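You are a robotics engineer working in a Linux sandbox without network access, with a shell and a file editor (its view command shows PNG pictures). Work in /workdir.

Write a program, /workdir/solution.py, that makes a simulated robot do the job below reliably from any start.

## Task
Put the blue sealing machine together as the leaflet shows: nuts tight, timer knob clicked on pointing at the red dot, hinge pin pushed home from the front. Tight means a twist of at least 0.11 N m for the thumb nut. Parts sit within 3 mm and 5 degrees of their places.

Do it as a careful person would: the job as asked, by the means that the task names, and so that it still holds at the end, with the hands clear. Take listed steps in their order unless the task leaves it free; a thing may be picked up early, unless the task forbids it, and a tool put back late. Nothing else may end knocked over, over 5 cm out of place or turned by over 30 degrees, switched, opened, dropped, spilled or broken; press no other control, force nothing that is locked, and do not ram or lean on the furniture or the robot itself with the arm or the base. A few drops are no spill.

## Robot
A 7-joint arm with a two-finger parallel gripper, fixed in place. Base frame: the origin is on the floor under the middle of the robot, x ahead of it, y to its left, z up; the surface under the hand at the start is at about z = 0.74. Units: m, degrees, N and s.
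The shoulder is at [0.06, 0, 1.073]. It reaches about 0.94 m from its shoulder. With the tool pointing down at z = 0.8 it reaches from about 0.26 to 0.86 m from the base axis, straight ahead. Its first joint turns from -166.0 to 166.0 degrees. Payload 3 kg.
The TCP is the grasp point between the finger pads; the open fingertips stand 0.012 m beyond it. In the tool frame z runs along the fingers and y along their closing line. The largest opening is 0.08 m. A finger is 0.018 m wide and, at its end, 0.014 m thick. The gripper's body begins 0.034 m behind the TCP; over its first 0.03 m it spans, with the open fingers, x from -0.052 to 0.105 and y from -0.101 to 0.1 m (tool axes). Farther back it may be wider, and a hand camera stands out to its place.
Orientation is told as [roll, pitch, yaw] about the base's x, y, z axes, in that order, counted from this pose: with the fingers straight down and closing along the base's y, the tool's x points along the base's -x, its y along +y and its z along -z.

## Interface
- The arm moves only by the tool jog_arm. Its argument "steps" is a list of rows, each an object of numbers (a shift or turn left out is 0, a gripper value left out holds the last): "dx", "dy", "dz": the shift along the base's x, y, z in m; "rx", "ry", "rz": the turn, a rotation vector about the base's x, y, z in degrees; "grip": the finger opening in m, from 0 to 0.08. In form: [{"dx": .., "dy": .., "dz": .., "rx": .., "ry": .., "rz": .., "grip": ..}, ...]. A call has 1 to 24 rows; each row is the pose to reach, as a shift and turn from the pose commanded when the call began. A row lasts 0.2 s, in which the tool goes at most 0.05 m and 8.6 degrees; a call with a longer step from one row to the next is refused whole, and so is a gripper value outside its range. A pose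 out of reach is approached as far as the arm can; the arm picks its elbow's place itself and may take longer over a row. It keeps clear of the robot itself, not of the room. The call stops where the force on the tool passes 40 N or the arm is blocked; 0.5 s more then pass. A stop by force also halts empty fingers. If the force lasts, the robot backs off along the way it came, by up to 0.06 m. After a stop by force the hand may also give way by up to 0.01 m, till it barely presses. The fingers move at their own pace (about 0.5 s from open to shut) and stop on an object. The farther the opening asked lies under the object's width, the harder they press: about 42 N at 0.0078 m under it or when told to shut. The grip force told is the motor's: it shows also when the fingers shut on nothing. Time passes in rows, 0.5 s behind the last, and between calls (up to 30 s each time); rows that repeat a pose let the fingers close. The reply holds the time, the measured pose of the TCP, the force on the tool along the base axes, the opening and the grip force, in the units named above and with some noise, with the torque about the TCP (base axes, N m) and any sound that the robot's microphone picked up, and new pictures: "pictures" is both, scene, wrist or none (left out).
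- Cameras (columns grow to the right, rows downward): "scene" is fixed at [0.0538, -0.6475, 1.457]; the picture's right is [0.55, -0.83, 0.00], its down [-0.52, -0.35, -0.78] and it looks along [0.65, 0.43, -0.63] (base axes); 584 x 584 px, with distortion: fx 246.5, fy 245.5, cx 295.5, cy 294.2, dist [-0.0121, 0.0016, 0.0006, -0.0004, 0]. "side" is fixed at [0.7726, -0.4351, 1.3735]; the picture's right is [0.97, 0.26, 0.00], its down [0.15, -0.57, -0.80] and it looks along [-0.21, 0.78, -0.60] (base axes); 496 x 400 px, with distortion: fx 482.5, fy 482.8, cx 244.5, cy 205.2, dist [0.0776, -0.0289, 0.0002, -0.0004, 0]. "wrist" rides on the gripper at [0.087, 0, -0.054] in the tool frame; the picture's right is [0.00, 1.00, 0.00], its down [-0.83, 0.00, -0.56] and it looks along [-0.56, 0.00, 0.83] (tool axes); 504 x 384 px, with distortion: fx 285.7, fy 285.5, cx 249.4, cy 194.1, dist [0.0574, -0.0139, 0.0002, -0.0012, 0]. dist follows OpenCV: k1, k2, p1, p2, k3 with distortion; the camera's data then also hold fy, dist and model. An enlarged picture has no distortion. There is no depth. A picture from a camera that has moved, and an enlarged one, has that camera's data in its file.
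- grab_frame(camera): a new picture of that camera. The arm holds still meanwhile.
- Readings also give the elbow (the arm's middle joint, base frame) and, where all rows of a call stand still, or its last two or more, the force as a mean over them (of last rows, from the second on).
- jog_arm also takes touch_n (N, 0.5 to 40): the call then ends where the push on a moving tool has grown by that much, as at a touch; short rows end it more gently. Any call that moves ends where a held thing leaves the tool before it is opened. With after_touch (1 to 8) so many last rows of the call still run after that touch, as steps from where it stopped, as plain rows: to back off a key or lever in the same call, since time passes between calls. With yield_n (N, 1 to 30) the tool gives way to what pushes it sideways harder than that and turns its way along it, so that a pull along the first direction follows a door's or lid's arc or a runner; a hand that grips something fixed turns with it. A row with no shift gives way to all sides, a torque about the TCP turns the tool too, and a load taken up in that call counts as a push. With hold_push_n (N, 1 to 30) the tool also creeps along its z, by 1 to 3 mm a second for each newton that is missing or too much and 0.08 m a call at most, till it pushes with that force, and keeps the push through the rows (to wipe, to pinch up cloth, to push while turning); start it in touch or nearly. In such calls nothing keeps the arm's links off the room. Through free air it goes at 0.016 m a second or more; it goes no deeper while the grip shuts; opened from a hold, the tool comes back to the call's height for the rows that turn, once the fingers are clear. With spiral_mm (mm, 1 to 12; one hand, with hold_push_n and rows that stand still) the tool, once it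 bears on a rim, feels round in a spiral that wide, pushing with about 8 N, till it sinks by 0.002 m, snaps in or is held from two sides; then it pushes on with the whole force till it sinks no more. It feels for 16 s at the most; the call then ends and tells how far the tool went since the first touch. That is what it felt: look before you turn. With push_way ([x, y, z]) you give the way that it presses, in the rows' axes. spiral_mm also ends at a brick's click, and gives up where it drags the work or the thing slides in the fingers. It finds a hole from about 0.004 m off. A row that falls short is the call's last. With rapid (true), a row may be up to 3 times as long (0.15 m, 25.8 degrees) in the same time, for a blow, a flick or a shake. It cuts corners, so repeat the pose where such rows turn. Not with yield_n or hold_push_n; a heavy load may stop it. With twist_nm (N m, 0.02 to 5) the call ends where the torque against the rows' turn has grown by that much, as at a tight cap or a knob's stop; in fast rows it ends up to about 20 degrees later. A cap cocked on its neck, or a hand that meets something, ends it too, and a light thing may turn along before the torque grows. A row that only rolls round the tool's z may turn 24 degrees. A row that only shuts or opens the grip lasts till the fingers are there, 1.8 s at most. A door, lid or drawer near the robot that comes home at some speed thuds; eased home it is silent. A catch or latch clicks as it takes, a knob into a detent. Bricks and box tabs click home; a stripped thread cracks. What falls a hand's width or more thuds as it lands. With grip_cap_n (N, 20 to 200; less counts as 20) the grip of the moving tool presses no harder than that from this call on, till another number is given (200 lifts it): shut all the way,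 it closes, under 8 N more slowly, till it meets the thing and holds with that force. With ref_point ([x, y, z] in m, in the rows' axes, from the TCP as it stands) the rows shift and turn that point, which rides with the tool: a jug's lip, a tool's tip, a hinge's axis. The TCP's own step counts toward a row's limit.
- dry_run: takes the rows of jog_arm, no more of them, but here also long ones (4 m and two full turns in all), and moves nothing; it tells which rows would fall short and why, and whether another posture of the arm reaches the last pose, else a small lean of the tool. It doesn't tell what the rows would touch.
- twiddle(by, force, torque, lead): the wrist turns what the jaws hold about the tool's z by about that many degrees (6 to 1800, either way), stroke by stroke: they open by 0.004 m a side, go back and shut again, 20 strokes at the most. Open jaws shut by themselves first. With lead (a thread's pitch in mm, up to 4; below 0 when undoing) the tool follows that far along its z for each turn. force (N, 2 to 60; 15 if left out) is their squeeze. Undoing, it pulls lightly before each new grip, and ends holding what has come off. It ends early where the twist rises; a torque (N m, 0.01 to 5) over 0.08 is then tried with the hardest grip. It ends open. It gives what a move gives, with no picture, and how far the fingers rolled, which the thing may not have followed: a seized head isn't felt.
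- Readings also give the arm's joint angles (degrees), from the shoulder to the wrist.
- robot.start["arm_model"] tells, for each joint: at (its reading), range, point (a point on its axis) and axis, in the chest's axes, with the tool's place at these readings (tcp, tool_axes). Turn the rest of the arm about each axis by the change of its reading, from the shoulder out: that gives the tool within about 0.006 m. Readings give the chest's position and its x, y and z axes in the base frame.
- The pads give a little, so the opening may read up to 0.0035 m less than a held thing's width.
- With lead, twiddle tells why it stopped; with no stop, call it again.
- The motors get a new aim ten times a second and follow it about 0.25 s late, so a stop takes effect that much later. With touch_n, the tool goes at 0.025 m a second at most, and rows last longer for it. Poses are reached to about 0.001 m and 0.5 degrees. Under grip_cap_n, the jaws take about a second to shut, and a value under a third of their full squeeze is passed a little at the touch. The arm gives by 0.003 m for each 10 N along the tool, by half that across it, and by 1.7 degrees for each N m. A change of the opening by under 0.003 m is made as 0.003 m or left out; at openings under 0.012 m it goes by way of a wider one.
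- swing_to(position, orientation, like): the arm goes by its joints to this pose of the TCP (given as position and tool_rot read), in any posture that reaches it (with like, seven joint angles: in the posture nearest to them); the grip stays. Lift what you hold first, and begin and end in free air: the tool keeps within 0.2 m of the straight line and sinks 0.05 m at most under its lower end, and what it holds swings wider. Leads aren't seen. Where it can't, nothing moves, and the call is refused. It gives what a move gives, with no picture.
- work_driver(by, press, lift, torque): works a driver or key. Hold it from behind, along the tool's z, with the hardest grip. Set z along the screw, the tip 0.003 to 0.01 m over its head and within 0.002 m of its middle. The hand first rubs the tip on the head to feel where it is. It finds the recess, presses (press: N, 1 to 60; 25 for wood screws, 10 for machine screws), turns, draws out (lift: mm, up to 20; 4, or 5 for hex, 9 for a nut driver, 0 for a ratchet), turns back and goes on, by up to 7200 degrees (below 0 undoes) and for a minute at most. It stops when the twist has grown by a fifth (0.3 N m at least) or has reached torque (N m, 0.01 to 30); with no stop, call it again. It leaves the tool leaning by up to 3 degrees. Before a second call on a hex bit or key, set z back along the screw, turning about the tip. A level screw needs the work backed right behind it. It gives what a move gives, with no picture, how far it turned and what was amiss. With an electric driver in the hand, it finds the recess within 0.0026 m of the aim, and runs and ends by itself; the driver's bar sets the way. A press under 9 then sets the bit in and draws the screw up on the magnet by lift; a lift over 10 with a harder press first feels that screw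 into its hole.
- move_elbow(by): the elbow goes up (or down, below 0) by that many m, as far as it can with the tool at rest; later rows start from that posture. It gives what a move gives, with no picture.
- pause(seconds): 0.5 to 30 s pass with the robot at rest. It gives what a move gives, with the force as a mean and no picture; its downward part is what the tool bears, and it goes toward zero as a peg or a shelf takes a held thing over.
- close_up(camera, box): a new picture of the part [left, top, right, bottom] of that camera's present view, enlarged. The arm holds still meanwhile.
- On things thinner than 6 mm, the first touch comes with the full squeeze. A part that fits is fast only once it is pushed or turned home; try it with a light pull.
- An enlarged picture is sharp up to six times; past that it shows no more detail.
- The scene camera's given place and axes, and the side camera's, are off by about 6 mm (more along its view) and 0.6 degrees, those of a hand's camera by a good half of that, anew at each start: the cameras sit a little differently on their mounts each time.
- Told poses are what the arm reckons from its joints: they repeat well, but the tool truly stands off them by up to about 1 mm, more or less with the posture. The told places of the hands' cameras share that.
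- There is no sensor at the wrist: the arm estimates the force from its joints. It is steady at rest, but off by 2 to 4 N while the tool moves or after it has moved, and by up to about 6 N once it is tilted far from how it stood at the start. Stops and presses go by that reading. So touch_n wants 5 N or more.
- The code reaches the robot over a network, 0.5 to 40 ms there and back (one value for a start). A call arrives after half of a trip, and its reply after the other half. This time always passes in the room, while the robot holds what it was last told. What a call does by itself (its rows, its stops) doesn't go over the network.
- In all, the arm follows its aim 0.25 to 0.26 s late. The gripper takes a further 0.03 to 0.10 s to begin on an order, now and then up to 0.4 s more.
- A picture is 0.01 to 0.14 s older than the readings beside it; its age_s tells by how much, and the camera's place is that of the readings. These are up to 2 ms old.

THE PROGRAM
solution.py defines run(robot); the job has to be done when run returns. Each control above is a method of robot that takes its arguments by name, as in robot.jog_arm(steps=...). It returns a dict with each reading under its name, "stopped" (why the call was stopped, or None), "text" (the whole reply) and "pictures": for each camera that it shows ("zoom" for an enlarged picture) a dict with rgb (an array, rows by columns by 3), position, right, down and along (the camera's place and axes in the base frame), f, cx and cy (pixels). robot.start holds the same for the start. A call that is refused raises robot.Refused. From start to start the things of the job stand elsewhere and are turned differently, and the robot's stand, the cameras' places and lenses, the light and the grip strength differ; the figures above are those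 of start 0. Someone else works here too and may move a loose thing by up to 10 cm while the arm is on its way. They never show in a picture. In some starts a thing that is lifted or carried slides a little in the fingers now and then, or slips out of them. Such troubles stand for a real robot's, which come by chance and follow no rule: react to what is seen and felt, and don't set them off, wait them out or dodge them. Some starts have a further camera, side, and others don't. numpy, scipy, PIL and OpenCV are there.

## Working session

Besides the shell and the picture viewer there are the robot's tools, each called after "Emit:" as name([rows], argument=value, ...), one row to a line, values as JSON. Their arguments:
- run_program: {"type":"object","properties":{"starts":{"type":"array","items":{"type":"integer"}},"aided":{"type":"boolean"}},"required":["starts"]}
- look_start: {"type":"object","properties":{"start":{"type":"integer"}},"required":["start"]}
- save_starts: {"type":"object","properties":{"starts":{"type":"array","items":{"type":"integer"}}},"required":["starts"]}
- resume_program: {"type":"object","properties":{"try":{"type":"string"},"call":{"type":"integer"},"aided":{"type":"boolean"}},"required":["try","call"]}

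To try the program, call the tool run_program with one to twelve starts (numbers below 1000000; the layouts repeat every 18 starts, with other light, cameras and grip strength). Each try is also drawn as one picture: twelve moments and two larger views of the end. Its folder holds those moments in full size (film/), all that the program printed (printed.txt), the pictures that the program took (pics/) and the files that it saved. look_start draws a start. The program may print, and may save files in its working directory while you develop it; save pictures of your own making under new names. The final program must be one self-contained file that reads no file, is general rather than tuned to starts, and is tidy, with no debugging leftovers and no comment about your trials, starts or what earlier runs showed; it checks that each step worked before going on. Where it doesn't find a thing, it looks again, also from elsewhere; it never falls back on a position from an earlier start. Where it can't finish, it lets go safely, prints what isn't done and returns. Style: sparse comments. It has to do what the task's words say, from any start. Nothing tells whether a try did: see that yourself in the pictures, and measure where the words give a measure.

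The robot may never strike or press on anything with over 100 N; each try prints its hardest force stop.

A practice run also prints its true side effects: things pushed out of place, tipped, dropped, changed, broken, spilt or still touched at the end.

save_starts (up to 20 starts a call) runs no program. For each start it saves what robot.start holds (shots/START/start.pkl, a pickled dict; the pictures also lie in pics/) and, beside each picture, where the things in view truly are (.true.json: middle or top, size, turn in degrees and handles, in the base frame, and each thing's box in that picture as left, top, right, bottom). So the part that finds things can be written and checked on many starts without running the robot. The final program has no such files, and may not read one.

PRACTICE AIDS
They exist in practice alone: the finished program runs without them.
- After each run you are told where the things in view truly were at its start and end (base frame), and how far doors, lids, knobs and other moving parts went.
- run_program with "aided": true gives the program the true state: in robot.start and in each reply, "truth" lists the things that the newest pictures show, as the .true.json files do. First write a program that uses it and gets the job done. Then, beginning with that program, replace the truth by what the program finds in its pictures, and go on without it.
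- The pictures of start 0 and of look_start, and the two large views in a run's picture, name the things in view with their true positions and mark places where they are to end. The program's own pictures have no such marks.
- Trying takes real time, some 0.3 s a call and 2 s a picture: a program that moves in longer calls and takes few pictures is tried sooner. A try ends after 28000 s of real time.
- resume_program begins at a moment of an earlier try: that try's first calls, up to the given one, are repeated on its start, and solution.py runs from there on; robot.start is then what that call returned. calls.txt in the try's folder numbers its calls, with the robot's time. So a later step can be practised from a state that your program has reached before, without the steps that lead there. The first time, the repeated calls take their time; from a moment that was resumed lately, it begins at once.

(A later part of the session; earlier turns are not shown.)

```bash
cd /workdir; cat src/h_job.py
```

```text
# ---------------------------------------------------------------- the assembly

NUT_SEAT, NUT_TRAVEL, LEAD = 4.1, 4.6, 0.8
ATTEMPTS = 10


class Job(Handler):
    def __init__(self, robot):
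        super().__init__(robot)

        def either_way(y, z):
            return [pose(0, y, z, yaw, 0, roll) for yaw in (0, 180) for roll in (0, -4, 4, -8, 8)]

        self.steps = [(kind, self.lay, either_way(0, z)) for kind, z in ((BAR, 0), (WIRE, 5), (COVER, 0))]
        self.steps += [(PLATE, self.lay, either_way(y, 1.1)) for y in (25.5, -25.5)]
        self.steps += [(NUT, self.screw_on, [pose(x, y, NUT_SEAT, yaw) for yaw in range(0, 360, 15)]) for x, y in STUDS]
        self.steps += [(COVER, self.check_cover, [])]
        self.steps += [(KNOB, self.click_on, [pose(111, -29, 0.5)]), (LEVER, self.lay, [pose(-145, 0, 28)]),
                       (PIN, self.push_in, [pose(-145, -20.6, 28, 90)])]
        self.begun = None  # a part that is on the machine but not yet fast

    def assemble(self):
        if self.base is None:  # dev
            self.survey()
            self.take_stock()
        while self.steps:
            self.persist(*self.steps[0])
            self.steps.pop(0)
            self.begun, self.caution, self.misses = None, 0.0, []

    def persist(self, kind, fit, seats):
        searches = 0
        for attempt in range(ATTEMPTS):
            try:
                note('STEP',len(self.steps),kind.name); checkpoint(self)
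                if attempt:
                    self.regroup(seats, regrip=attempt % 2 == 0)
                return fit(kind, seats)
            except Trouble as trouble:
                note('TROUBLE',trouble)
                self.caution = self.caution + 6 if isinstance(trouble, Bump) else self.caution / 2
                searches += isinstance(trouble, Missing)
                if attempt == ATTEMPTS - 1 or searches == 2:
                    raise

    def regroup(self, seats, regrip):
        if self.held and not self.still_held():
            self.lose(self.held, self.arm.hand[:3, 3])
        if not self.held:
            self.arm.grip(self.arm.opening + 8)
            return
        self.travel(self.aloft(self.arm.goal))
        with suppress(Trouble):
            self.refit_held(self.held_views())
        if regrip:
            self.set_down(seats)

    def withdraw(self):
        self.regroup((), regrip=True)
        self.travel(self.drawn_in(raised(self.aloft(self.arm.goal), 60), 60), grip=80)

    def hand_for(self, seat):
        return self.base.pose @ seat @ inv(self.in_hand)

    def held_at(self, seat):
        return inv(self.base.pose @ seat) @ self.arm.hand @ self.in_hand

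    def line_up(self, seat, mark):
        """Brings the held part to a pose on the base, watching both. mark is a point of the base to enlarge."""
        arm = self.arm
        aside = 55 * np.sign(apply(inv(self.base.pose), arm.shoulder)[1]) if self.held.kind is LEVER else 0
        self.travel(self.hand_for(pose(0, aside, 45) @ seat))
        above = self.held_views(apply(self.base.pose, mark))
        self.refit_held(above)
        if not self.refit_base(above, 3):
            self.recover_base()
            self.travel(self.hand_for(raised(seat, 45)))
            above = []
        for lift in (4, 0, 0):
            target = self.hand_for(raised(seat, lift))
            if not self.within_reach(target, 2) or self.tightness(target, self.held) == np.inf:
                raise Trouble(f"the {self.held.kind.name} has slid too far in the fingers")
            arm.move(target, speed=70, dwell=1)
            views = self.held_views(apply(self.base.pose, mark))
            slid = self.refit_held(views)
            self.refit_base(views + above)
            if slid < 2:
                break
        arm.settle(self.hand_for(seat))
        note('lined',self.held_at(seat),'slack',arm.slack(arm.hand))

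    def misplacement(self, thing, seat, views):
        """Measures a part that has been let go. Returns how far it is from its seat, in mm and degrees."""
        kind = thing.kind
        thing.pose = self.base.pose @ seat
        self.refit_base(views)
        lean, place = 60 / (kind.size + 30), self.base.pose @ seat
        sigma = [1.5, 1.0, 1.5, 0.01 if kind is PIN else 1.0, lean, 2 * lean if kind.fold else 0.01]
        thing.pose, share = locate(views, kind, place, sigma, self.bodies(thing))
        note('INSPECT',kind.name,inv(place)@thing.pose,share)
        if share < 0.3:
            return np.inf, np.inf
        return np.linalg.norm(thing.middle - apply(place, kind.middle)), gap(thing.pose, place)[1]

    def inspect(self, thing, seat, within=2.2):
        """Books a part as fitted if it is seen to sit in its place."""
        middle = apply(self.base.pose @ seat, thing.kind.middle)
        for twist in (None, 0, 70):
            if twist is not None:
                self.travel(self.viewpoint(middle, 60 + thing.kind.size / 4, self.arm.bearing(middle) + twist), grip=80)
            off, turned = self.misplacement(thing, seat, self.views_of(middle, size=40 + thing.kind.size))
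            if off < within and turned < 3.5:
                thing.pose, thing.fitted = self.base.pose @ seat, True
                return True
        return False

    def lies_in_place(self, thing, seats):
        level = [seat for seat in seats if not tilt_of(seat)]
        seat = min(level, key=lambda seat: gap(thing.pose, self.base.pose @ seat)[1])
        return max(gap(thing.pose, self.base.pose @ seat)) < 4 and self.inspect(thing, seat)

    def lower(self, seat, hover, mark):
        """Lowers the held part to where it can be let go, stepping aside if it lands on an edge."""
        arm, kind = self.arm, self.held.kind
        cloud, top = hand_skin(round(arm.opening + 8)), GRIPS[kind].drop
        drops = np.arange(0.2 + tilt_of(seat) / 4, top, 0.3)
        drop = next((z for z in drops if self.room(self.hand_for(raised(seat, z)), cloud) > 0.2), top)
        for aside in (0, 0.8, -0.8):
            if aside:
                arm.settle(self.hand_for(pose(0, aside, hover) @ seat))
            arm.move(self.hand_for(pose(0, aside, drop) @ seat), speed=10, touch=6, free=False)
            slid = self.refit_held(self.held_views(apply(self.base.pose, mark)))
            at = self.held_at(seat)
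            note('lay',aside,drop,at,arm.force,arm.reply['stopped'])
            if (apply(at, kind.middle) - kind.middle)[2] < drop + 2 and tilt_of(at) < 3:
                return
            if slid > 2:
                break
        raise Trouble(f"the {kind.name} doesn't go down")

    def lay(self, kind, seats):
        if not self.held and self.lies_in_place(self.choose(kind), seats):
            return
        seat = self.fetch(kind, seats)
        end = np.sign(apply(seat @ inv(self.in_hand), [-90, 0, 0])[0])
        mark = {PLATE: (55 * end, seat[1, 3], 15), COVER: (80 * end, 0, 12)}.get(kind, (95 * end, 0, 14))
        hover = {COVER: 10, LEVER: 34}.get(kind, 17 - seat[2, 3])
        self.line_up(raised(seat, hover), mark)
        self.lower(seat, hover, mark)
        thing = self.release(70)
        if not self.inspect(thing, pose(*seat[:3, 3], yaw_of(seat))):
            self.lose(thing, thing.middle)
            raise Trouble(f"the {kind.name} doesn't sit in its place")

    # ------------------------------------------------------------ thumb nuts

    def slip_on(self, seat, below):
        """Lowers the held part over its stud or shaft, to less than `below` mm above its seat."""
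        arm = self.arm
        arm.move(self.hand_for(raised(seat, 1.5)), speed=7, touch=6, free=False)
        for feel in (False, True):
            if feel:
                arm.feel_down()
            self.refit_held(self.views_of(apply(arm.hand, [0, 0, -8])))
            note('slip on',self.held_at(seat),arm.force)
            if self.held_at(seat)[2, 3] < below:
                return
        raise Trouble(f"the {self.held.kind.name} doesn't go on")

    def start_nut(self, seats):
        seat = self.fetch(NUT, seats)
        self.line_up(raised(seat, 18 - NUT_SEAT), (*seat[:2, 3], 14))
        self.slip_on(seat, NUT_TRAVEL + 2.5)
        self.begun = self.release(rise=0)
        self.begun.fitted = True

    def nut_height(self, nut, seat):
        views = self.views_of(nut.middle)
        self.refit_base(views)
        T, _ = locate(views, NUT, nut.pose, [0.15, 0.15, 2, 0.2, 0.2, 0.01], self.bodies(nut))
        height = (inv(self.base.pose @ seat) @ T)[2, 3]
        nut.pose = self.base.pose @ raised(seat, height)
        return height

    def stroke(self, nut):
        """Hand poses 10 degrees apart that turn a nut clockwise, leaning only where room or reach is short."""
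        longest, centre = [], apply(nut.pose, [0, 0, 14.5])
        for lean in (0, -7, 7, -13, 13, -18, 18, -23, 23):
            run = []
            for twist in range(180, -91, -10):
                T = pose(z=abs(lean) / 6) @ pose(*centre, self.arm.bearing(centre) + twist, lean) @ pose(z=TIP - 6)
                run = run + [T] if self.within_reach(T, 6) and self.tightness(T, nut) < 4 else []
                longest = max(longest, run, key=len)
            if len(longest) > 8:
                break
        if len(longest) < 5:
            raise Trouble("there is no room to turn the thumb nut")
        return longest[max(0, len(longest) - 18):][:17]

    def screw_on(self, kind, seats):
        if self.begun:
            self.travel(raised(self.stroke(self.begun)[0], 25), grip=26)
            self.refit_base(self.views_of(), 3)
        else:
            self.start_nut(seats)
        arm, nut, seat, forced = self.arm, self.begun, seats[0], 0
        for count in range(14):
            height, stroke = self.nut_height(nut, seat), self.stroke(nut)
            note('nut height',height,len(stroke),stroke[0])
            if height < -2.2:
                self.lose(nut, nut.middle)
                self.begun = None
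                raise Trouble(f"the {kind.name} has not taken the thread")
            if count == 0 and min(gap(arm.hand, T)[1] for T in stroke) > 7:
                self.travel(raised(stroke[0], 22), grip=26)
                arm.move(stroke[0], speed=40)
            forced += self.tighten(stroke) if height < 0.9 else 0
            if forced > 1:
                break
            for _ in range(round(np.clip(36 * (height - 0.1) / LEAD, 16, 64) / (len(stroke) - 1))):
                arm.move(*self.way_back(stroke), spin=True)
                arm.sweep(stroke[::-2][::-1], 13, 26)
        else:
            raise Trouble(f"the {kind.name} doesn't come tight")
        arm.move(raised(arm.goal, 30), speed=90, dwell=1)
        if not self.inspect(nut, seat):
            raise Trouble(f"the {kind.name} doesn't sit in its place")

    def way_back(self, stroke):
        nearest = np.argmin([gap(self.arm.hand, T)[1] for T in stroke])
        return stroke[:max(nearest, 1):2][::-1]

    def tighten(self, stroke):
        """Turns with the hardest grip. A tight nut stays behind, and its corners force the fingers apart."""
        arm, forced = self.arm, 0
        arm.move(*self.way_back(stroke), spin=True)
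        arm.grip(0)
        narrowest = arm.opening
        log=[]
        for T in stroke[1:]:
            arm.move(T, free=False)
            log.append((round(arm.opening,1),arm.reply['torque'][2]))
            narrowest = min(narrowest, arm.opening)
            forced += arm.opening > narrowest + 0.55
            if forced == 2:
                break
        note('tighten',log,arm.reply['finger_force'],'crack' in arm.heard)
        arm.grip(26)
        return forced

    def check_cover(self, kind, _):
        """Nothing but the plates keeps the cover from creeping lengthwise; if it has, it is slid back."""
        arm, cover = self.arm, self.all_of(kind)[0]
        holds = [pose(0, 0, 5.5 + abs(pitch) / 6, yaw, pitch) @ pose(z=TIP) for yaw in (0, 180) for pitch in (0, -6, 6)]
        hold = min(holds, key=lambda hold: self.awkwardness(cover.pose @ hold) + tilt_of(hold))
        self.travel(self.freed(raised(cover.pose @ hold, 70)), grip=gape(cover))
        views = self.views_of(apply(cover.pose @ hold, [-80, 0, -TIP]), size=70)
        self.refit_base(views)
        T, share = locate(views, kind, cover.pose, [8, 1, 0.5, 0.3, 0.3, 0.5], self.bodies(cover))
        crept = (inv(cover.pose) @ T)[0, 3]
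        note('crept',crept,share)
        if share > 0.4 and abs(crept) > 2:
            start = cover.pose @ pose(crept) @ hold
            arm.move(raised(start, 20), speed=100)
            arm.move(start, speed=20, touch=7, free=False)
            arm.grip(0)
            self.slide(cover.pose @ hold)
            note('slid',inv(cover.pose@hold)@arm.hand,arm.force,arm.opening)
            arm.grip(gape(cover))
            raise Trouble(f"the {kind.name} has crept from its place")

    # ------------------------------------------------------------ push fits

    def press_home(self, way, limit):
        """Pushes on by small steps until something snaps in, or the force reaches a limit."""
        arm, before = self.arm, self.arm.force
        for _ in range(24):
            note('press',arm.hand,arm.force)
            if arm.snapped() or (before - arm.force) @ way > limit:
                break
            arm.move(pose(*0.8 * way) @ arm.goal, free=False)
        return arm.snapped()

    def click_on(self, kind, seats):
        arm = self.arm
        if not self.begun:
            seat = self.fetch(kind, seats)
            self.line_up(raised(seat, 12), (111, -29, 10))
            arm.heard = ""
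            self.slip_on(seat, 4)
            arm.move(self.hand_for(raised(seat, 0.5)), speed=7, free=False)
            if not self.press_home(-self.base.pose[:3, 2], 30):
                raise Trouble(f"the {kind.name} doesn't click on")
            self.begun = self.release(40)
            self.begun.fitted = True
        if not self.inspect(self.begun, seats[0]):
            self.set_pointer(self.begun, seats[0])
            raise Trouble(f"the {kind.name} doesn't point at the red dot")

    def set_pointer(self, knob, seat):
        arm, place = self.arm, self.base.pose @ seat
        error = np.clip(yaw_of(inv(place) @ knob.pose), -15, 15)
        start = place @ pose(yaw=error) @ inv(self.in_hand)
        self.travel(raised(start, 22), grip=28)
        arm.move(start, speed=20, touch=7, free=False)
        arm.grip(14)
        arm.move(self.hand_for(seat), free=False, dwell=1)
        note('set pointer',error,arm.reply['torque'])
        arm.grip(28)
        arm.move(raised(arm.goal, 40), speed=90, dwell=1)

    def start_pin(self, seats):
        arm, seat = self.arm, self.fetch(PIN, seats)
        self.line_up(seat @ pose(-PIN_TRAVEL - 4), seat[:3, 3])
        for rise in (0, 2, -2, 4, -4):
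            arm.move(self.hand_for(seat @ pose(-PIN_TRAVEL, 0, rise)), speed=20, dwell=1)
            self.slide(self.hand_for(seat @ pose(-17, 0, rise)))
            note('pin in',rise,self.held_at(seat),arm.force)
            if self.held_at(seat)[0, 3] > -24 and self.still_held():
                self.begun = self.release(rise=0)
                self.begun.fitted = True
                return
            arm.move(self.hand_for(seat @ pose(-PIN_TRAVEL - 4, 0, rise)), speed=20, free=False)
            views = self.held_views()
            self.refit_held(views)
            self.refit_base(views)
        raise Trouble("the hinge pin doesn't find its hole")

    def push_in(self, kind, seats):
        """The pin is let go part of the way in, so that the holes line it up, and pushed on by its end."""
        arm, seat = self.arm, seats[0]
        if self.begun:
            self.travel(self.hand_for(seat @ pose(-PIN_TRAVEL)))
        else:
            self.start_pin(seats)
            arm.move(self.hand_for(seat @ pose(-PIN_TRAVEL)), speed=40)
        arm.grip(2)
        self.slide(self.hand_for(seat))
        note('pushed',inv(self.base.pose@seat)@arm.hand,arm.force,arm.snapped())
        arm.move(pose(*-4 * (self.base.pose @ seat)[:3, 0]) @ arm.goal, speed=20)
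        arm.move(raised(arm.goal, 25), raised(self.hand_for(seat), 55), speed=90, grip=60, dwell=1)
        if not self.inspect(self.begun, seat, 1.3):
            raise Trouble(f"the {kind.name} isn't home")


def run(robot):
    job = Job(robot)
    try:
        job.assemble()
    except (Trouble, robot.Refused) as trouble:
        print(f"Gave up: {trouble}. Not fitted: {', '.join(kind.name for kind, _, seats in job.steps if seats)}.")
    try:
        job.withdraw()
    except Trouble as trouble:
        print(f"Could not withdraw: {trouble}.")
```

```bash
cd /workdir; python - <<'P'
import cv2,numpy as np
R='runs/046_start206/pics/'
names='733_wrist 751_wrist 754_wrist 756_wrist 757_zoom 760_wrist 762_wrist 764_wrist 767_wrist 769_wrist 779_wrist 781_wrist 783_wrist 785_wrist 787_wrist 798_wrist'.split()
ims=[]
for n in names:
    im=cv2.imread(R+n+'.png'); im=cv2.resize(im,(420,320)); cv2.putText(im,n,(5,18),0,0.6,(0,255,255),2); ims.append(im)
cv2.imwrite('pics/m.png',np.vstack([np.hstack(ims[i:i+4]) for i in range(0,16,4)]))
P
sed -n 690,822p runs/046_start206/calls.txt | awk '{printf "%s:%s:%s ", $1,$2,substr($4,1,4)}'; head -5 runs/046_start206/calls.txt
```

```text
690:834.9:jog_ 691:835.7:jog_ 692:836.4:jog_ 693:837.1:jog_ 694:837.9:jog_ 695:838.6:jog_ 696:839.3:jog_ 697:840.1:jog_ 698:840.8:jog_ 699:842.6:jog_ 700:843.9:jog_ 701:843.9:grab 702:844.0:clos 703:849.7:jog_ 704:849.7:grab 705:852.1:jog_ 706:852.2:grab 707:852.2:clos 708:853.4:jog_ 709:857.3:jog_ 710:857.3:grab 711:860.9:jog_ 712:860.9:grab 713:865.4:jog_ 714:865.4:grab 715:870.7:jog_ 716:870.7:grab 717:875.4:jog_ 718:875.5:grab 719:875.5:clos 720:876.5:jog_ 721:878.1:jog_ 722:879.0:jog_ 723:883.6:jog_ 724:885.3:jog_ 725:886.3:jog_ 726:887.6:jog_ 727:891.1:jog_ 728:891.2:grab 729:895.0:jog_ 730:895.0:grab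 731:899.7:jog_ 732:899.7:grab 733:905.1:jog_ 734:905.1:grab 735:908.9:jog_ 736:909.0:grab 737:909.0:clos 738:910.0:jog_ 739:911.8:jog_ 740:913.2:jog_ 741:917.5:jog_ 742:919.2:jog_ 743:920.1:jog_ 744:921.5:jog_ 745:925.0:jog_ 746:925.1:grab 747:928.6:jog_ 748:928.6:grab 749:935.0:jog_ 750:935.0:grab 751:940.5:jog_ 752:940.5:grab 753:947.6:jog_ 754:951.0:jog_ 755:951.0:grab 756:955.6:jog_ 757:955.6:grab 758:962.7:jog_ 759:963.5:jog_ 760:963.5:grab 761:970.4:jog_ 762:974.5:jog_ 763:974.5:grab 764:980.0:jog_ 765:980.0:grab 766:985.8:jog_ 767:985.8:grab 768:993.1:jog_ 769:997.9:jog_ 770:997.9:grab 771:1004.2:jog_ 772:1004.2:grab 773:1006.8:jog_ 774:1006.8:grab 775:1010.4:jog_ 776:1010.4:grab 777:1014.5:jog_ 778:1014.5:grab 779:1018.4:jog_ 780:1018.4:grab 781:1024.0:jog_ 782:1024.7:jog_ 783:1024.7:grab 784:1026.9:jog_ 785:1027.0:grab 786:1030.5:jog_ 787:1030.5:grab 788:1034.2:jog_ 789:1034.2:grab 790:1038.9:jog_ 791:1038.9:grab 792:1043.4:jog_ 793:1043.4:grab 794:1047.0:jog_ 795:1047.0:grab 796:1048.6:jog_ 797:1053.7:jog_ 798:1053.8:grab 799:1060.4:jog_ 800:1063.2:jog_ 801:1063.2:grab 802:1067.4:jog_ 803:1067.4:grab 804:1072.2:jog_ 805:1072.2:grab 806:1077.8:jog_ 807:1077.8:grab 808:1084.7:jog_ 809:1089.4:jog_ 810:1089.5:grab 811:1095.8:jog_ 812:1095.8:grab 813:1098.4:jog_ 814:1098.4:grab 815:1101.9:jog_ 816:1102.0:grab 817:1105.9:jog_ 818:1106.0:grab 819:1109.6:jog_ 820:1109.6:grab 821:1115.0:jog_ 822:1115.7:jog_ 1 3.2 s jog_arm
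2 3.3 s grab_frame
3 7.3 s jog_arm
4 7.3 s grab_frame
5 11.1 s jog_arm
```

View /workdir/pics/m.png

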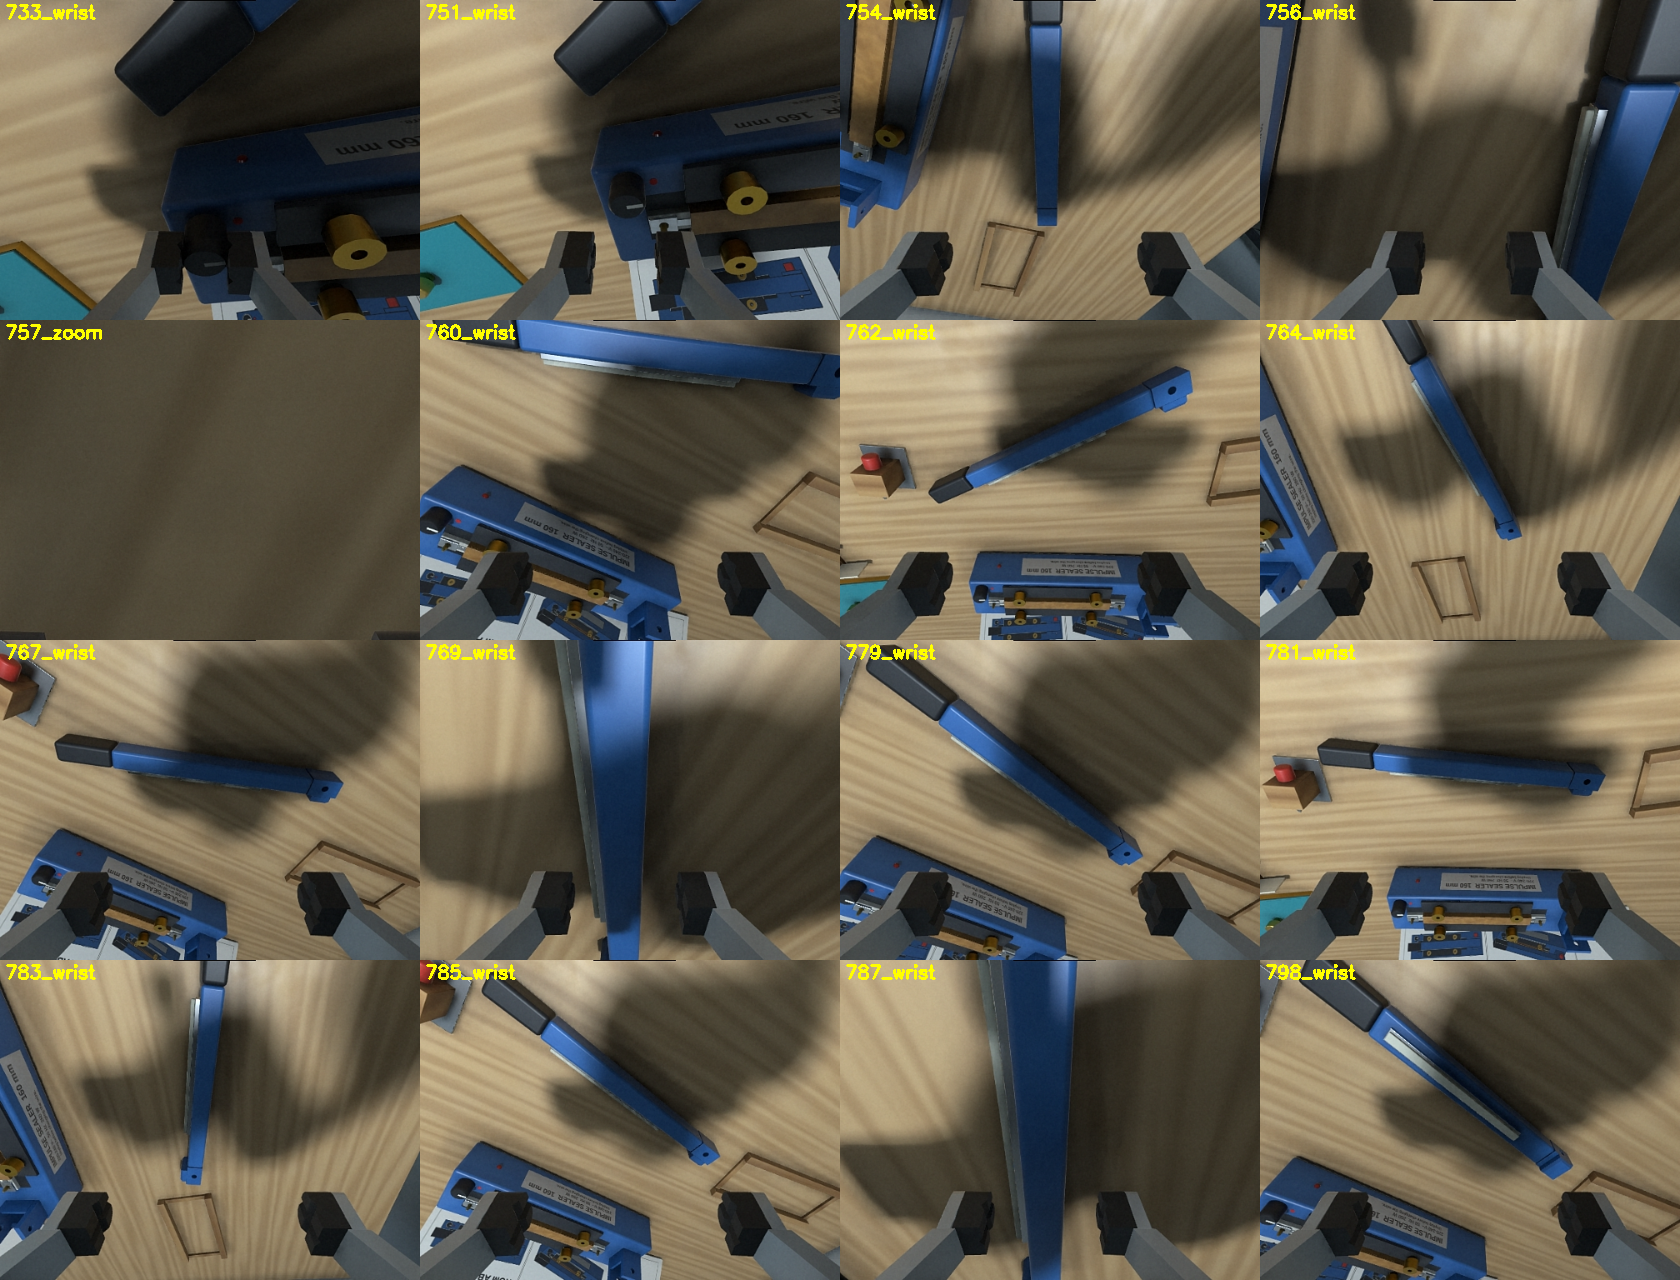

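```bash
cd /workdir; python - <<'P'
import cv2,numpy as np
R='runs/046_start206/pics/'
names='800_wrist 802_wrist 804_wrist 880_wrist 882_wrist 884_wrist 886_wrist 888_wrist 900_wrist 904_wrist 908_wrist 910_wrist 921_wrist 930_wrist 932_wrist 945_wrist'.split()
ims=[]
for n in names:
    im=cv2.imread(R+n+'.png'); im=cv2.resize(im,(420,320)); cv2.putText(im,n,(5,18),0,0.6,(0,255,255),2); ims.append(im)
cv2.imwrite('pics/m.png',np.vstack([np.hstack(ims[i:i+4]) for i in range(0,16,4)]))
P
cat src/b_parts.py
```

```text
# ---------------------------------------------------------------- the parts

def along(x0, x1, ys, z, n):
    return np.array([(x, y, z) for x in np.linspace(x0, x1, n) for y in ys])


def ring(radius, z, n=8):
    t = np.arange(n) * 2 * np.pi / n
    return np.c_[radius * np.cos(t), radius * np.sin(t), np.full(n, float(z))]


class Kind:
    """What a sort of thing looks like.

    seed is a colour, a point that shows it and a radius beyond which that colour mostly ends;
    probes are colours ("-" for any other) with points that show them; fold is the turn that
    changes nothing; grain is the search step in place and turn; lies are its resting poses, and
    rolls turn them into others that look much the same from above.
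    """

    def __init__(self, name, shape, seed, probes, fold, grain, lies, rolls=()):
        self.name, self.shape, self.seed, self.probes = name, shape, seed, probes
        self.fold, self.grain, self.lies, self.rolls = fold, grain, lies, rolls
        self.forms = [self]
        self.middle = (shape.points.min(0) + shape.points.max(0)) / 2
        self.size = np.ptp(shape.points, axis=0).max()

    def rolled(self, T, angle):
        return T @ pose(*self.middle, roll=angle) @ pose(*-self.middle)


class Thing:
    def __init__(self, kind, T, merit=1.0):
        self.kind, self.pose, self.merit = kind, T, merit
        self.fitted = self.studied = False

    @property
    def middle(self):
        return apply(self.pose, self.kind.middle)

    @property
    def body(self):
        return self.kind.shape, self.pose


BED, RAILS = 58.2, 12.0
STUDS = [(55, 25.5), (-55, -25.5), (-55, 25.5), (55, -25.5)]


def make_base():
    """Origin on the middle of the bed, x toward the knob, the front at -y."""
    s = Shape(4).block(-170.2, 129.8, -42.5, 42.5, -BED, -0.2, 4).outline(-170.2, 129.8, -42.5, 42.5, -0.2, 4)
    for k in (-1, 1):
        s.line((104 * k, -19.5, 0), (104 * k, 19.5, 0), step=2).line((-80, 37.7 * k, 0.35), (80, 37.7 * k, 0.35))
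        s.rod((95 * k, 0, 1), 7, 2).circle((95 * k, 0, 13.9), 0.77, n=6)
        for j in (-1, 1):
            s.line((81 * k, 19.5 * j, 0), (104 * k, 19.5 * j, 0))
            s.line((80.25 * k, 20.4 * j, 0.35), (80.25 * k, 37.7 * j, 0.35), step=2)
        s.box(-161.8, -128.3, 14.7 * k, 20.55 * k, 0, 38.9, posts=True)
        s.circle((-145, 14.7 * k, 28), 3.7, 1, 12).circle((-145, 20.55 * k, 28), 3.7, 1, 12)
    for x, y in STUDS:
        s.rod((x, y, 2), 11, 2.52)
    s.box(-131.7, -128, -14.7, 14.7, 0, 17.25).box(-162.2, -154.8, -14.7, 14.7, 0, 17.25)
    s.circle((96.5, -29, 0), 2.2, n=14).rod((111, -29, 0), 6, 2.95).circle((111, -29, 10.3), 1.76, n=10)
    probes = [("blue", along(-120, 118, (-25, 0, 25), 0, 2)), ("blue", along(-163, -95, (-30, 0, 30), 0, 4)),
              ("-blue", along(-74, 74, (-31, 0, 31), 0, 4)), ("dark", along(-72, 72, (-32, 32), 0, 2)),
              ("-blue", along(-150, 110, (-58, 58), 0, 5))]
    return Kind("base", s, ("dark", (0, -29, 0), None), probes, 360, (5, 3), [pose(z=BED)])


def strip(length, width, height, holes, bore):
    s = Shape(4).box(-length, length, -width, width, 0, height).outline(-length, length, -width, width, 0)
    return s.circle((holes, 0, height), bore).circle((-holes, 0, height), bore)


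def make_bar():
    probes = [("pale", along(-86, 86, (0,), 5, 4)), ("pale", along(-100, 100, (-4.5, 4.5), 4, 9)),
              ("-pale", along(-90, 90, (-14, 14), 3, 6)), ("-pale", along(-111, 111, (0,), 3, 2))]
    return Kind("insulating bar", strip(103, 7, 5, 95, 2.6), ("pale", (0, 0, 5), 20), probes, 180, (3, 2),
                [pose()], (90,))


def make_wire():
    s = Shape(4).box(-103, -87.3, -5.9, 5.9, 0, 1.8).box(87.3, 103, -5.9, 5.9, 0, 1.8)
    s.box(-87.3, 87.3, -2.45, 2.45, 0, 1.2).circle((95, 0, 1.8), 2.7).circle((-95, 0, 1.8), 2.7)
    probes = [("grey", along(-89, 89, (0,), 1, 4)), ("grey", along(-80, 80, (0,), 1, 12)),
              ("grey", along(-95, 95, (-4.2, 4.2), 1.5, 2)), ("-grey", along(-75, 75, (-6,), 1, 8)),
              ("-grey", along(-75, 75, (6,), 1, 8)), ("-grey", along(-109, 109, (0,), 1, 2))]
    return Kind("heating wire", s, ("grey", (0, 0, 1), 10), probes, 180, (2, 1), [pose()])


def make_cover():
    s = Shape(4).box(-80, 80, -9.15, 9.15, 0, 8.8)
    s.box(-80, 80, 9.15, 19.5, 0, 1.1).box(-80, 80, -19.5, -9.15, 0, 1.1)
    probes = [("tan", along(-72, 72, (0,), 8, 4)), ("tan", along(-75, 75, (-15, 0, 15), 2, 9)),
              ("-tan", along(-70, 70, (-26, 26), 1, 6)), ("-tan", along(-89, 89, (-12, 0, 12), 4, 2))]
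    return Kind("wire cover", s, ("tan", (0, 0, 8), None), probes, 180, (4, 3), [pose()], (-20, 20))


def make_upturned_cover():
    s = Shape(4).box(-80, 80, -8, 8, 0, 1.1).block(-80, 80, 8, 9.15, 0, 8).block(-80, 80, -9.15, -8, 0, 8)
    s.box(-80, 80, 8, 19.5, 7.7, 8.8).box(-80, 80, -19.5, -8, 7.7, 8.8)
    probes = [("tan", along(-72, 72, (-14, 14), 8, 3)), ("tan", along(-75, 75, (-14, 14), 8, 9)),
              ("-tan", along(-70, 70, (-30, 30), 8, 6)), ("-tan", along(-91, 91, (-12, 0, 12), 6, 2))]
    return Kind("wire cover", s, ("tan", (0, 14, 8), None), probes, 180, (4, 3), [pose()], (-20, 20))


def make_plate():
    probes = [("dark", along(-72, 72, (0,), 3, 4)), ("dark", along(-76, 76, (-8.5, 8.5), 3, 8)),
              ("-dark", along(-70, 70, (-18, 18), 2, 6)), ("-dark", along(-87, 87, (-6, 6), 2, 2))]
    return Kind("clamp plate", strip(80, 12, 3, 55, 3.2), ("dark", (0, 0, 3), 30), probes, 180, (3, 3),
                [pose()], (-28, 28))


def make_nut():
    s = Shape().rod((0, 0, 4), 11, 8.95).rod((0, 0, 0), 4, 6)
    s.circle((0, 0, 15), 8.95, n=36).circle((0, 0, 4), 8.95, n=36).circle((0, 0, 0), 6, n=24)
    s.circle((0, 0, 15), 2.8).circle((0, 0, 0), 2.8)
    probes = [("brass", ring(6.3, 14)), ("brass", ring(6, 6)), ("-brass", ring(16, 8))]
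    return Kind("thumb nut", s, ("brass", (5.5, 0, 13), 22), probes, 0, (1.5, 15),
                [pose(), pose(z=15, roll=180), pose(z=8.7, pitch=90)], (180,))


def make_knob():
    """The pointer runs along -x."""
    s = Shape(1).rod((0, 0, 0), 15, 9.49).circle((0, 0, 17), 7.9, n=24)
    s.circle((0, 0, 15), 9.49, n=36).circle((0, 0, 0), 9.49, n=36).circle((0, 0, 0), 3.3)
    probes = [("black", ring(6.5, 12)), ("black", ring(6, 5)), ("-black", ring(17, 9))]
    return Kind("timer knob", s, ("black", (0, 0, 4), 22), probes, 0, (1.5, 15),
                [pose(), pose(z=17, roll=180), pose(z=9.45, pitch=90)], (180,))


def make_lever():
    """Origin on the hinge axis, x toward the black grip."""
    s = Shape(4).box(-17, 17, -14, 14, -10.5, 10, posts=True).outline(-17, 17, -14, 14, -10.5)
    s.circle((0, -14, 0), 3.5, 1, 12).circle((0, 14, 0), 3.5, 1, 12).block(-10, 10, -10, 10, -20, -10)
    for x0, x1, y, z, r in (17, 235, 13.9, 10, 2.4), (235, 290, 14.4, 10.9, 3.4):
        s.block(x0, x1, -y, y, -z, z, r).outline(x0, x1, -y, y, z, r).outline(x0, x1, -y, y, 2 * r - z, r)
    probes = [("blue", along(0, 220, (0,), 8, 4)), ("dark", along(243, 283, (-6, 6), 8, 3)),
              ("blue", along(-11, 228, (-9, 9), 8, 8)), ("-blue", along(0, 220, (-26, 26), 4, 6))]
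    return Kind("pressing arm", s, ("blue", (136, 0, 8), 40), probes, 360, (4, 2),
                [pose(z=20)], (-90, -33, 33, 90, 180))


def make_pin():
    """Origin under the head, x toward the tip."""
    s = Shape().button(-14, 0, 8, 1).rod((0, 0, 0), 37, 3, 0, 0.7).circle((46, 0, 0), 0.9, 0, 8)
    probes = [("red", along(-12, -3, (-5, 0, 5), 3, 3)), ("-red", along(-22, 8, (-14, 14), 0, 3))]
    return Kind("hinge pin", s, ("red", (-7.5, 0, 3), 20), probes, 360, (2, 12), [pose(z=8, pitch=7.5)])


def make_holder(with_pin):
    """The pin's block, in the frame of the pin."""
    s = Shape(2).box(1.3, 31.3, -16, 16, -24, 14.4, posts=True).box(-13.9, 46.3, -25, 25, -27, -24.2)
    s.outline(-13.9, 46.3, -25, 25, -27)
    if with_pin:
        s.button(-14, 0, 8, 1).rod((31, 0, 0), 6, 3, 0)
    probes = [("red", along(-12, -6, (-3, 0, 3), 7.3, 2)), ("-red", along(6, 26, (-11, 0, 11), 15, 3)),
              ("-grey", along(6, 26, (-11, 0, 11), 15, 3)), ("grey", along(-10, 42, (-21, 21), -24, 4))]
    return Kind("pin block", s, ("red", (-9, 0, 5), 20), probes, 360, (2, 8), [pose(z=27)])


def make_leaflet():
    """Origin on the middle of the lower edge, y pointing behind it."""
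    top = np.array([0, 151, 265])
    s = Shape(8).line((-211, 0, 1), (211, 0, 1)).line(top - (211, 0, 0), top + (211, 0, 0))
    s.line((-211, 0, 1), top - (211, 0, 0)).line((211, 0, 1), top + (211, 0, 0))
    normals = np.vstack([np.eye(3), -np.eye(3), unit([0, -265, 151])])
    s.solids.append((normals, np.array([211, 190, 265, 211, 0, 0, 0.0])))

    def across(x, heights, n):
        return np.vstack([along(-x, x, (z * top[1] / top[2],), z, n) for z in heights])

    probes = [("pale", across(203, (15, 45, 70), 2)), ("-grey", across(226, (10, 40, 65), 2)),
              ("-pale", along(-200, 200, (-14,), 0, 2)),
              ("pale", across(200, (251,), 9)), ("pale", across(200, (105,), 9))]
    return Kind("leaflet", s, ("pale", (0, 143, 251), None), probes, 360, (8, 3), [pose()])


BASE, BAR, WIRE, COVER, PLATE = make_base(), make_bar(), make_wire(), make_cover(), make_plate()
NUT, KNOB, LEVER, PIN = make_nut(), make_knob(), make_lever(), make_pin()
HOLDER, EMPTY_HOLDER, LEAFLET = make_holder(True), make_holder(False), make_leaflet()
UPTURNED = make_upturned_cover()
COVER.forms = UPTURNED.forms = [COVER, UPTURNED]

# The loose parts, with their height above the table and their number.
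STOCK = [(LEVER, 0, 1), (HOLDER, 0, 1), (PLATE, RAILS, 2), (BAR, RAILS, 1),
         (COVER, RAILS, 1), (WIRE, RAILS, 1), (NUT, 0, 4), (KNOB, 0, 1)]

# width between the pads; height of the fingertips on the part; how far above its seat it may be let go;
# holds as (cost, x on the part, yaw), of which those from MAKESHIFT up only serve to fetch a part nearer.
Grip = namedtuple("Grip", "width depth drop holds")
MAKESHIFT = 20
AROUND = [(0, 0, yaw) for yaw in range(0, 360, 15)]
ANYWHERE = [(MAKESHIFT + abs(x) / 10, x, yaw) for x in (-69, -60, -22, 0, 22, 60, 69) for yaw in (0, 180)]
END_IN_VIEW = [(0, -22, 0), (0, 22, 180)] + ANYWHERE
CENTRED = [(0, -6, 0), (0, 6, 180), (3, -22, 0), (3, 22, 180)] + ANYWHERE
GRIPS = {
    BAR: Grip(14, -2.5, 6, END_IN_VIEW),
    WIRE: Grip(4.9, -3, 5.5, END_IN_VIEW),
    COVER: Grip(18.3, 2.2, 2, CENTRED),
    UPTURNED: Grip(39, 1, 0, [(MAKESHIFT, -69, 0), (MAKESHIFT, 69, 180)]),
    PLATE: Grip(24, -1.2, 11, CENTRED),
    NUT: Grip(17.6, 4, 5, AROUND),
    KNOB: Grip(18.9, 6, 1, [(0, 0, yaw) for yaw in np.arange(11.25, 360, 22.5)]),
    LEVER: Grip(27.8, -5, 1, [(0, 163, 180), (3, 97, 0)]
                + [(MAKESHIFT + abs(x - 137) / 8, x, yaw) for x in (100, 137, 175) for yaw in (0, 180)]),
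    PIN: Grip(16, -6, 0, [(2, -11, 0), (0, -11, 180), (5, -13, 0), (3, -13, 180)]),
}
GRIPS[HOLDER] = GRIPS[PIN]
PIN_TRAVEL = 51
```

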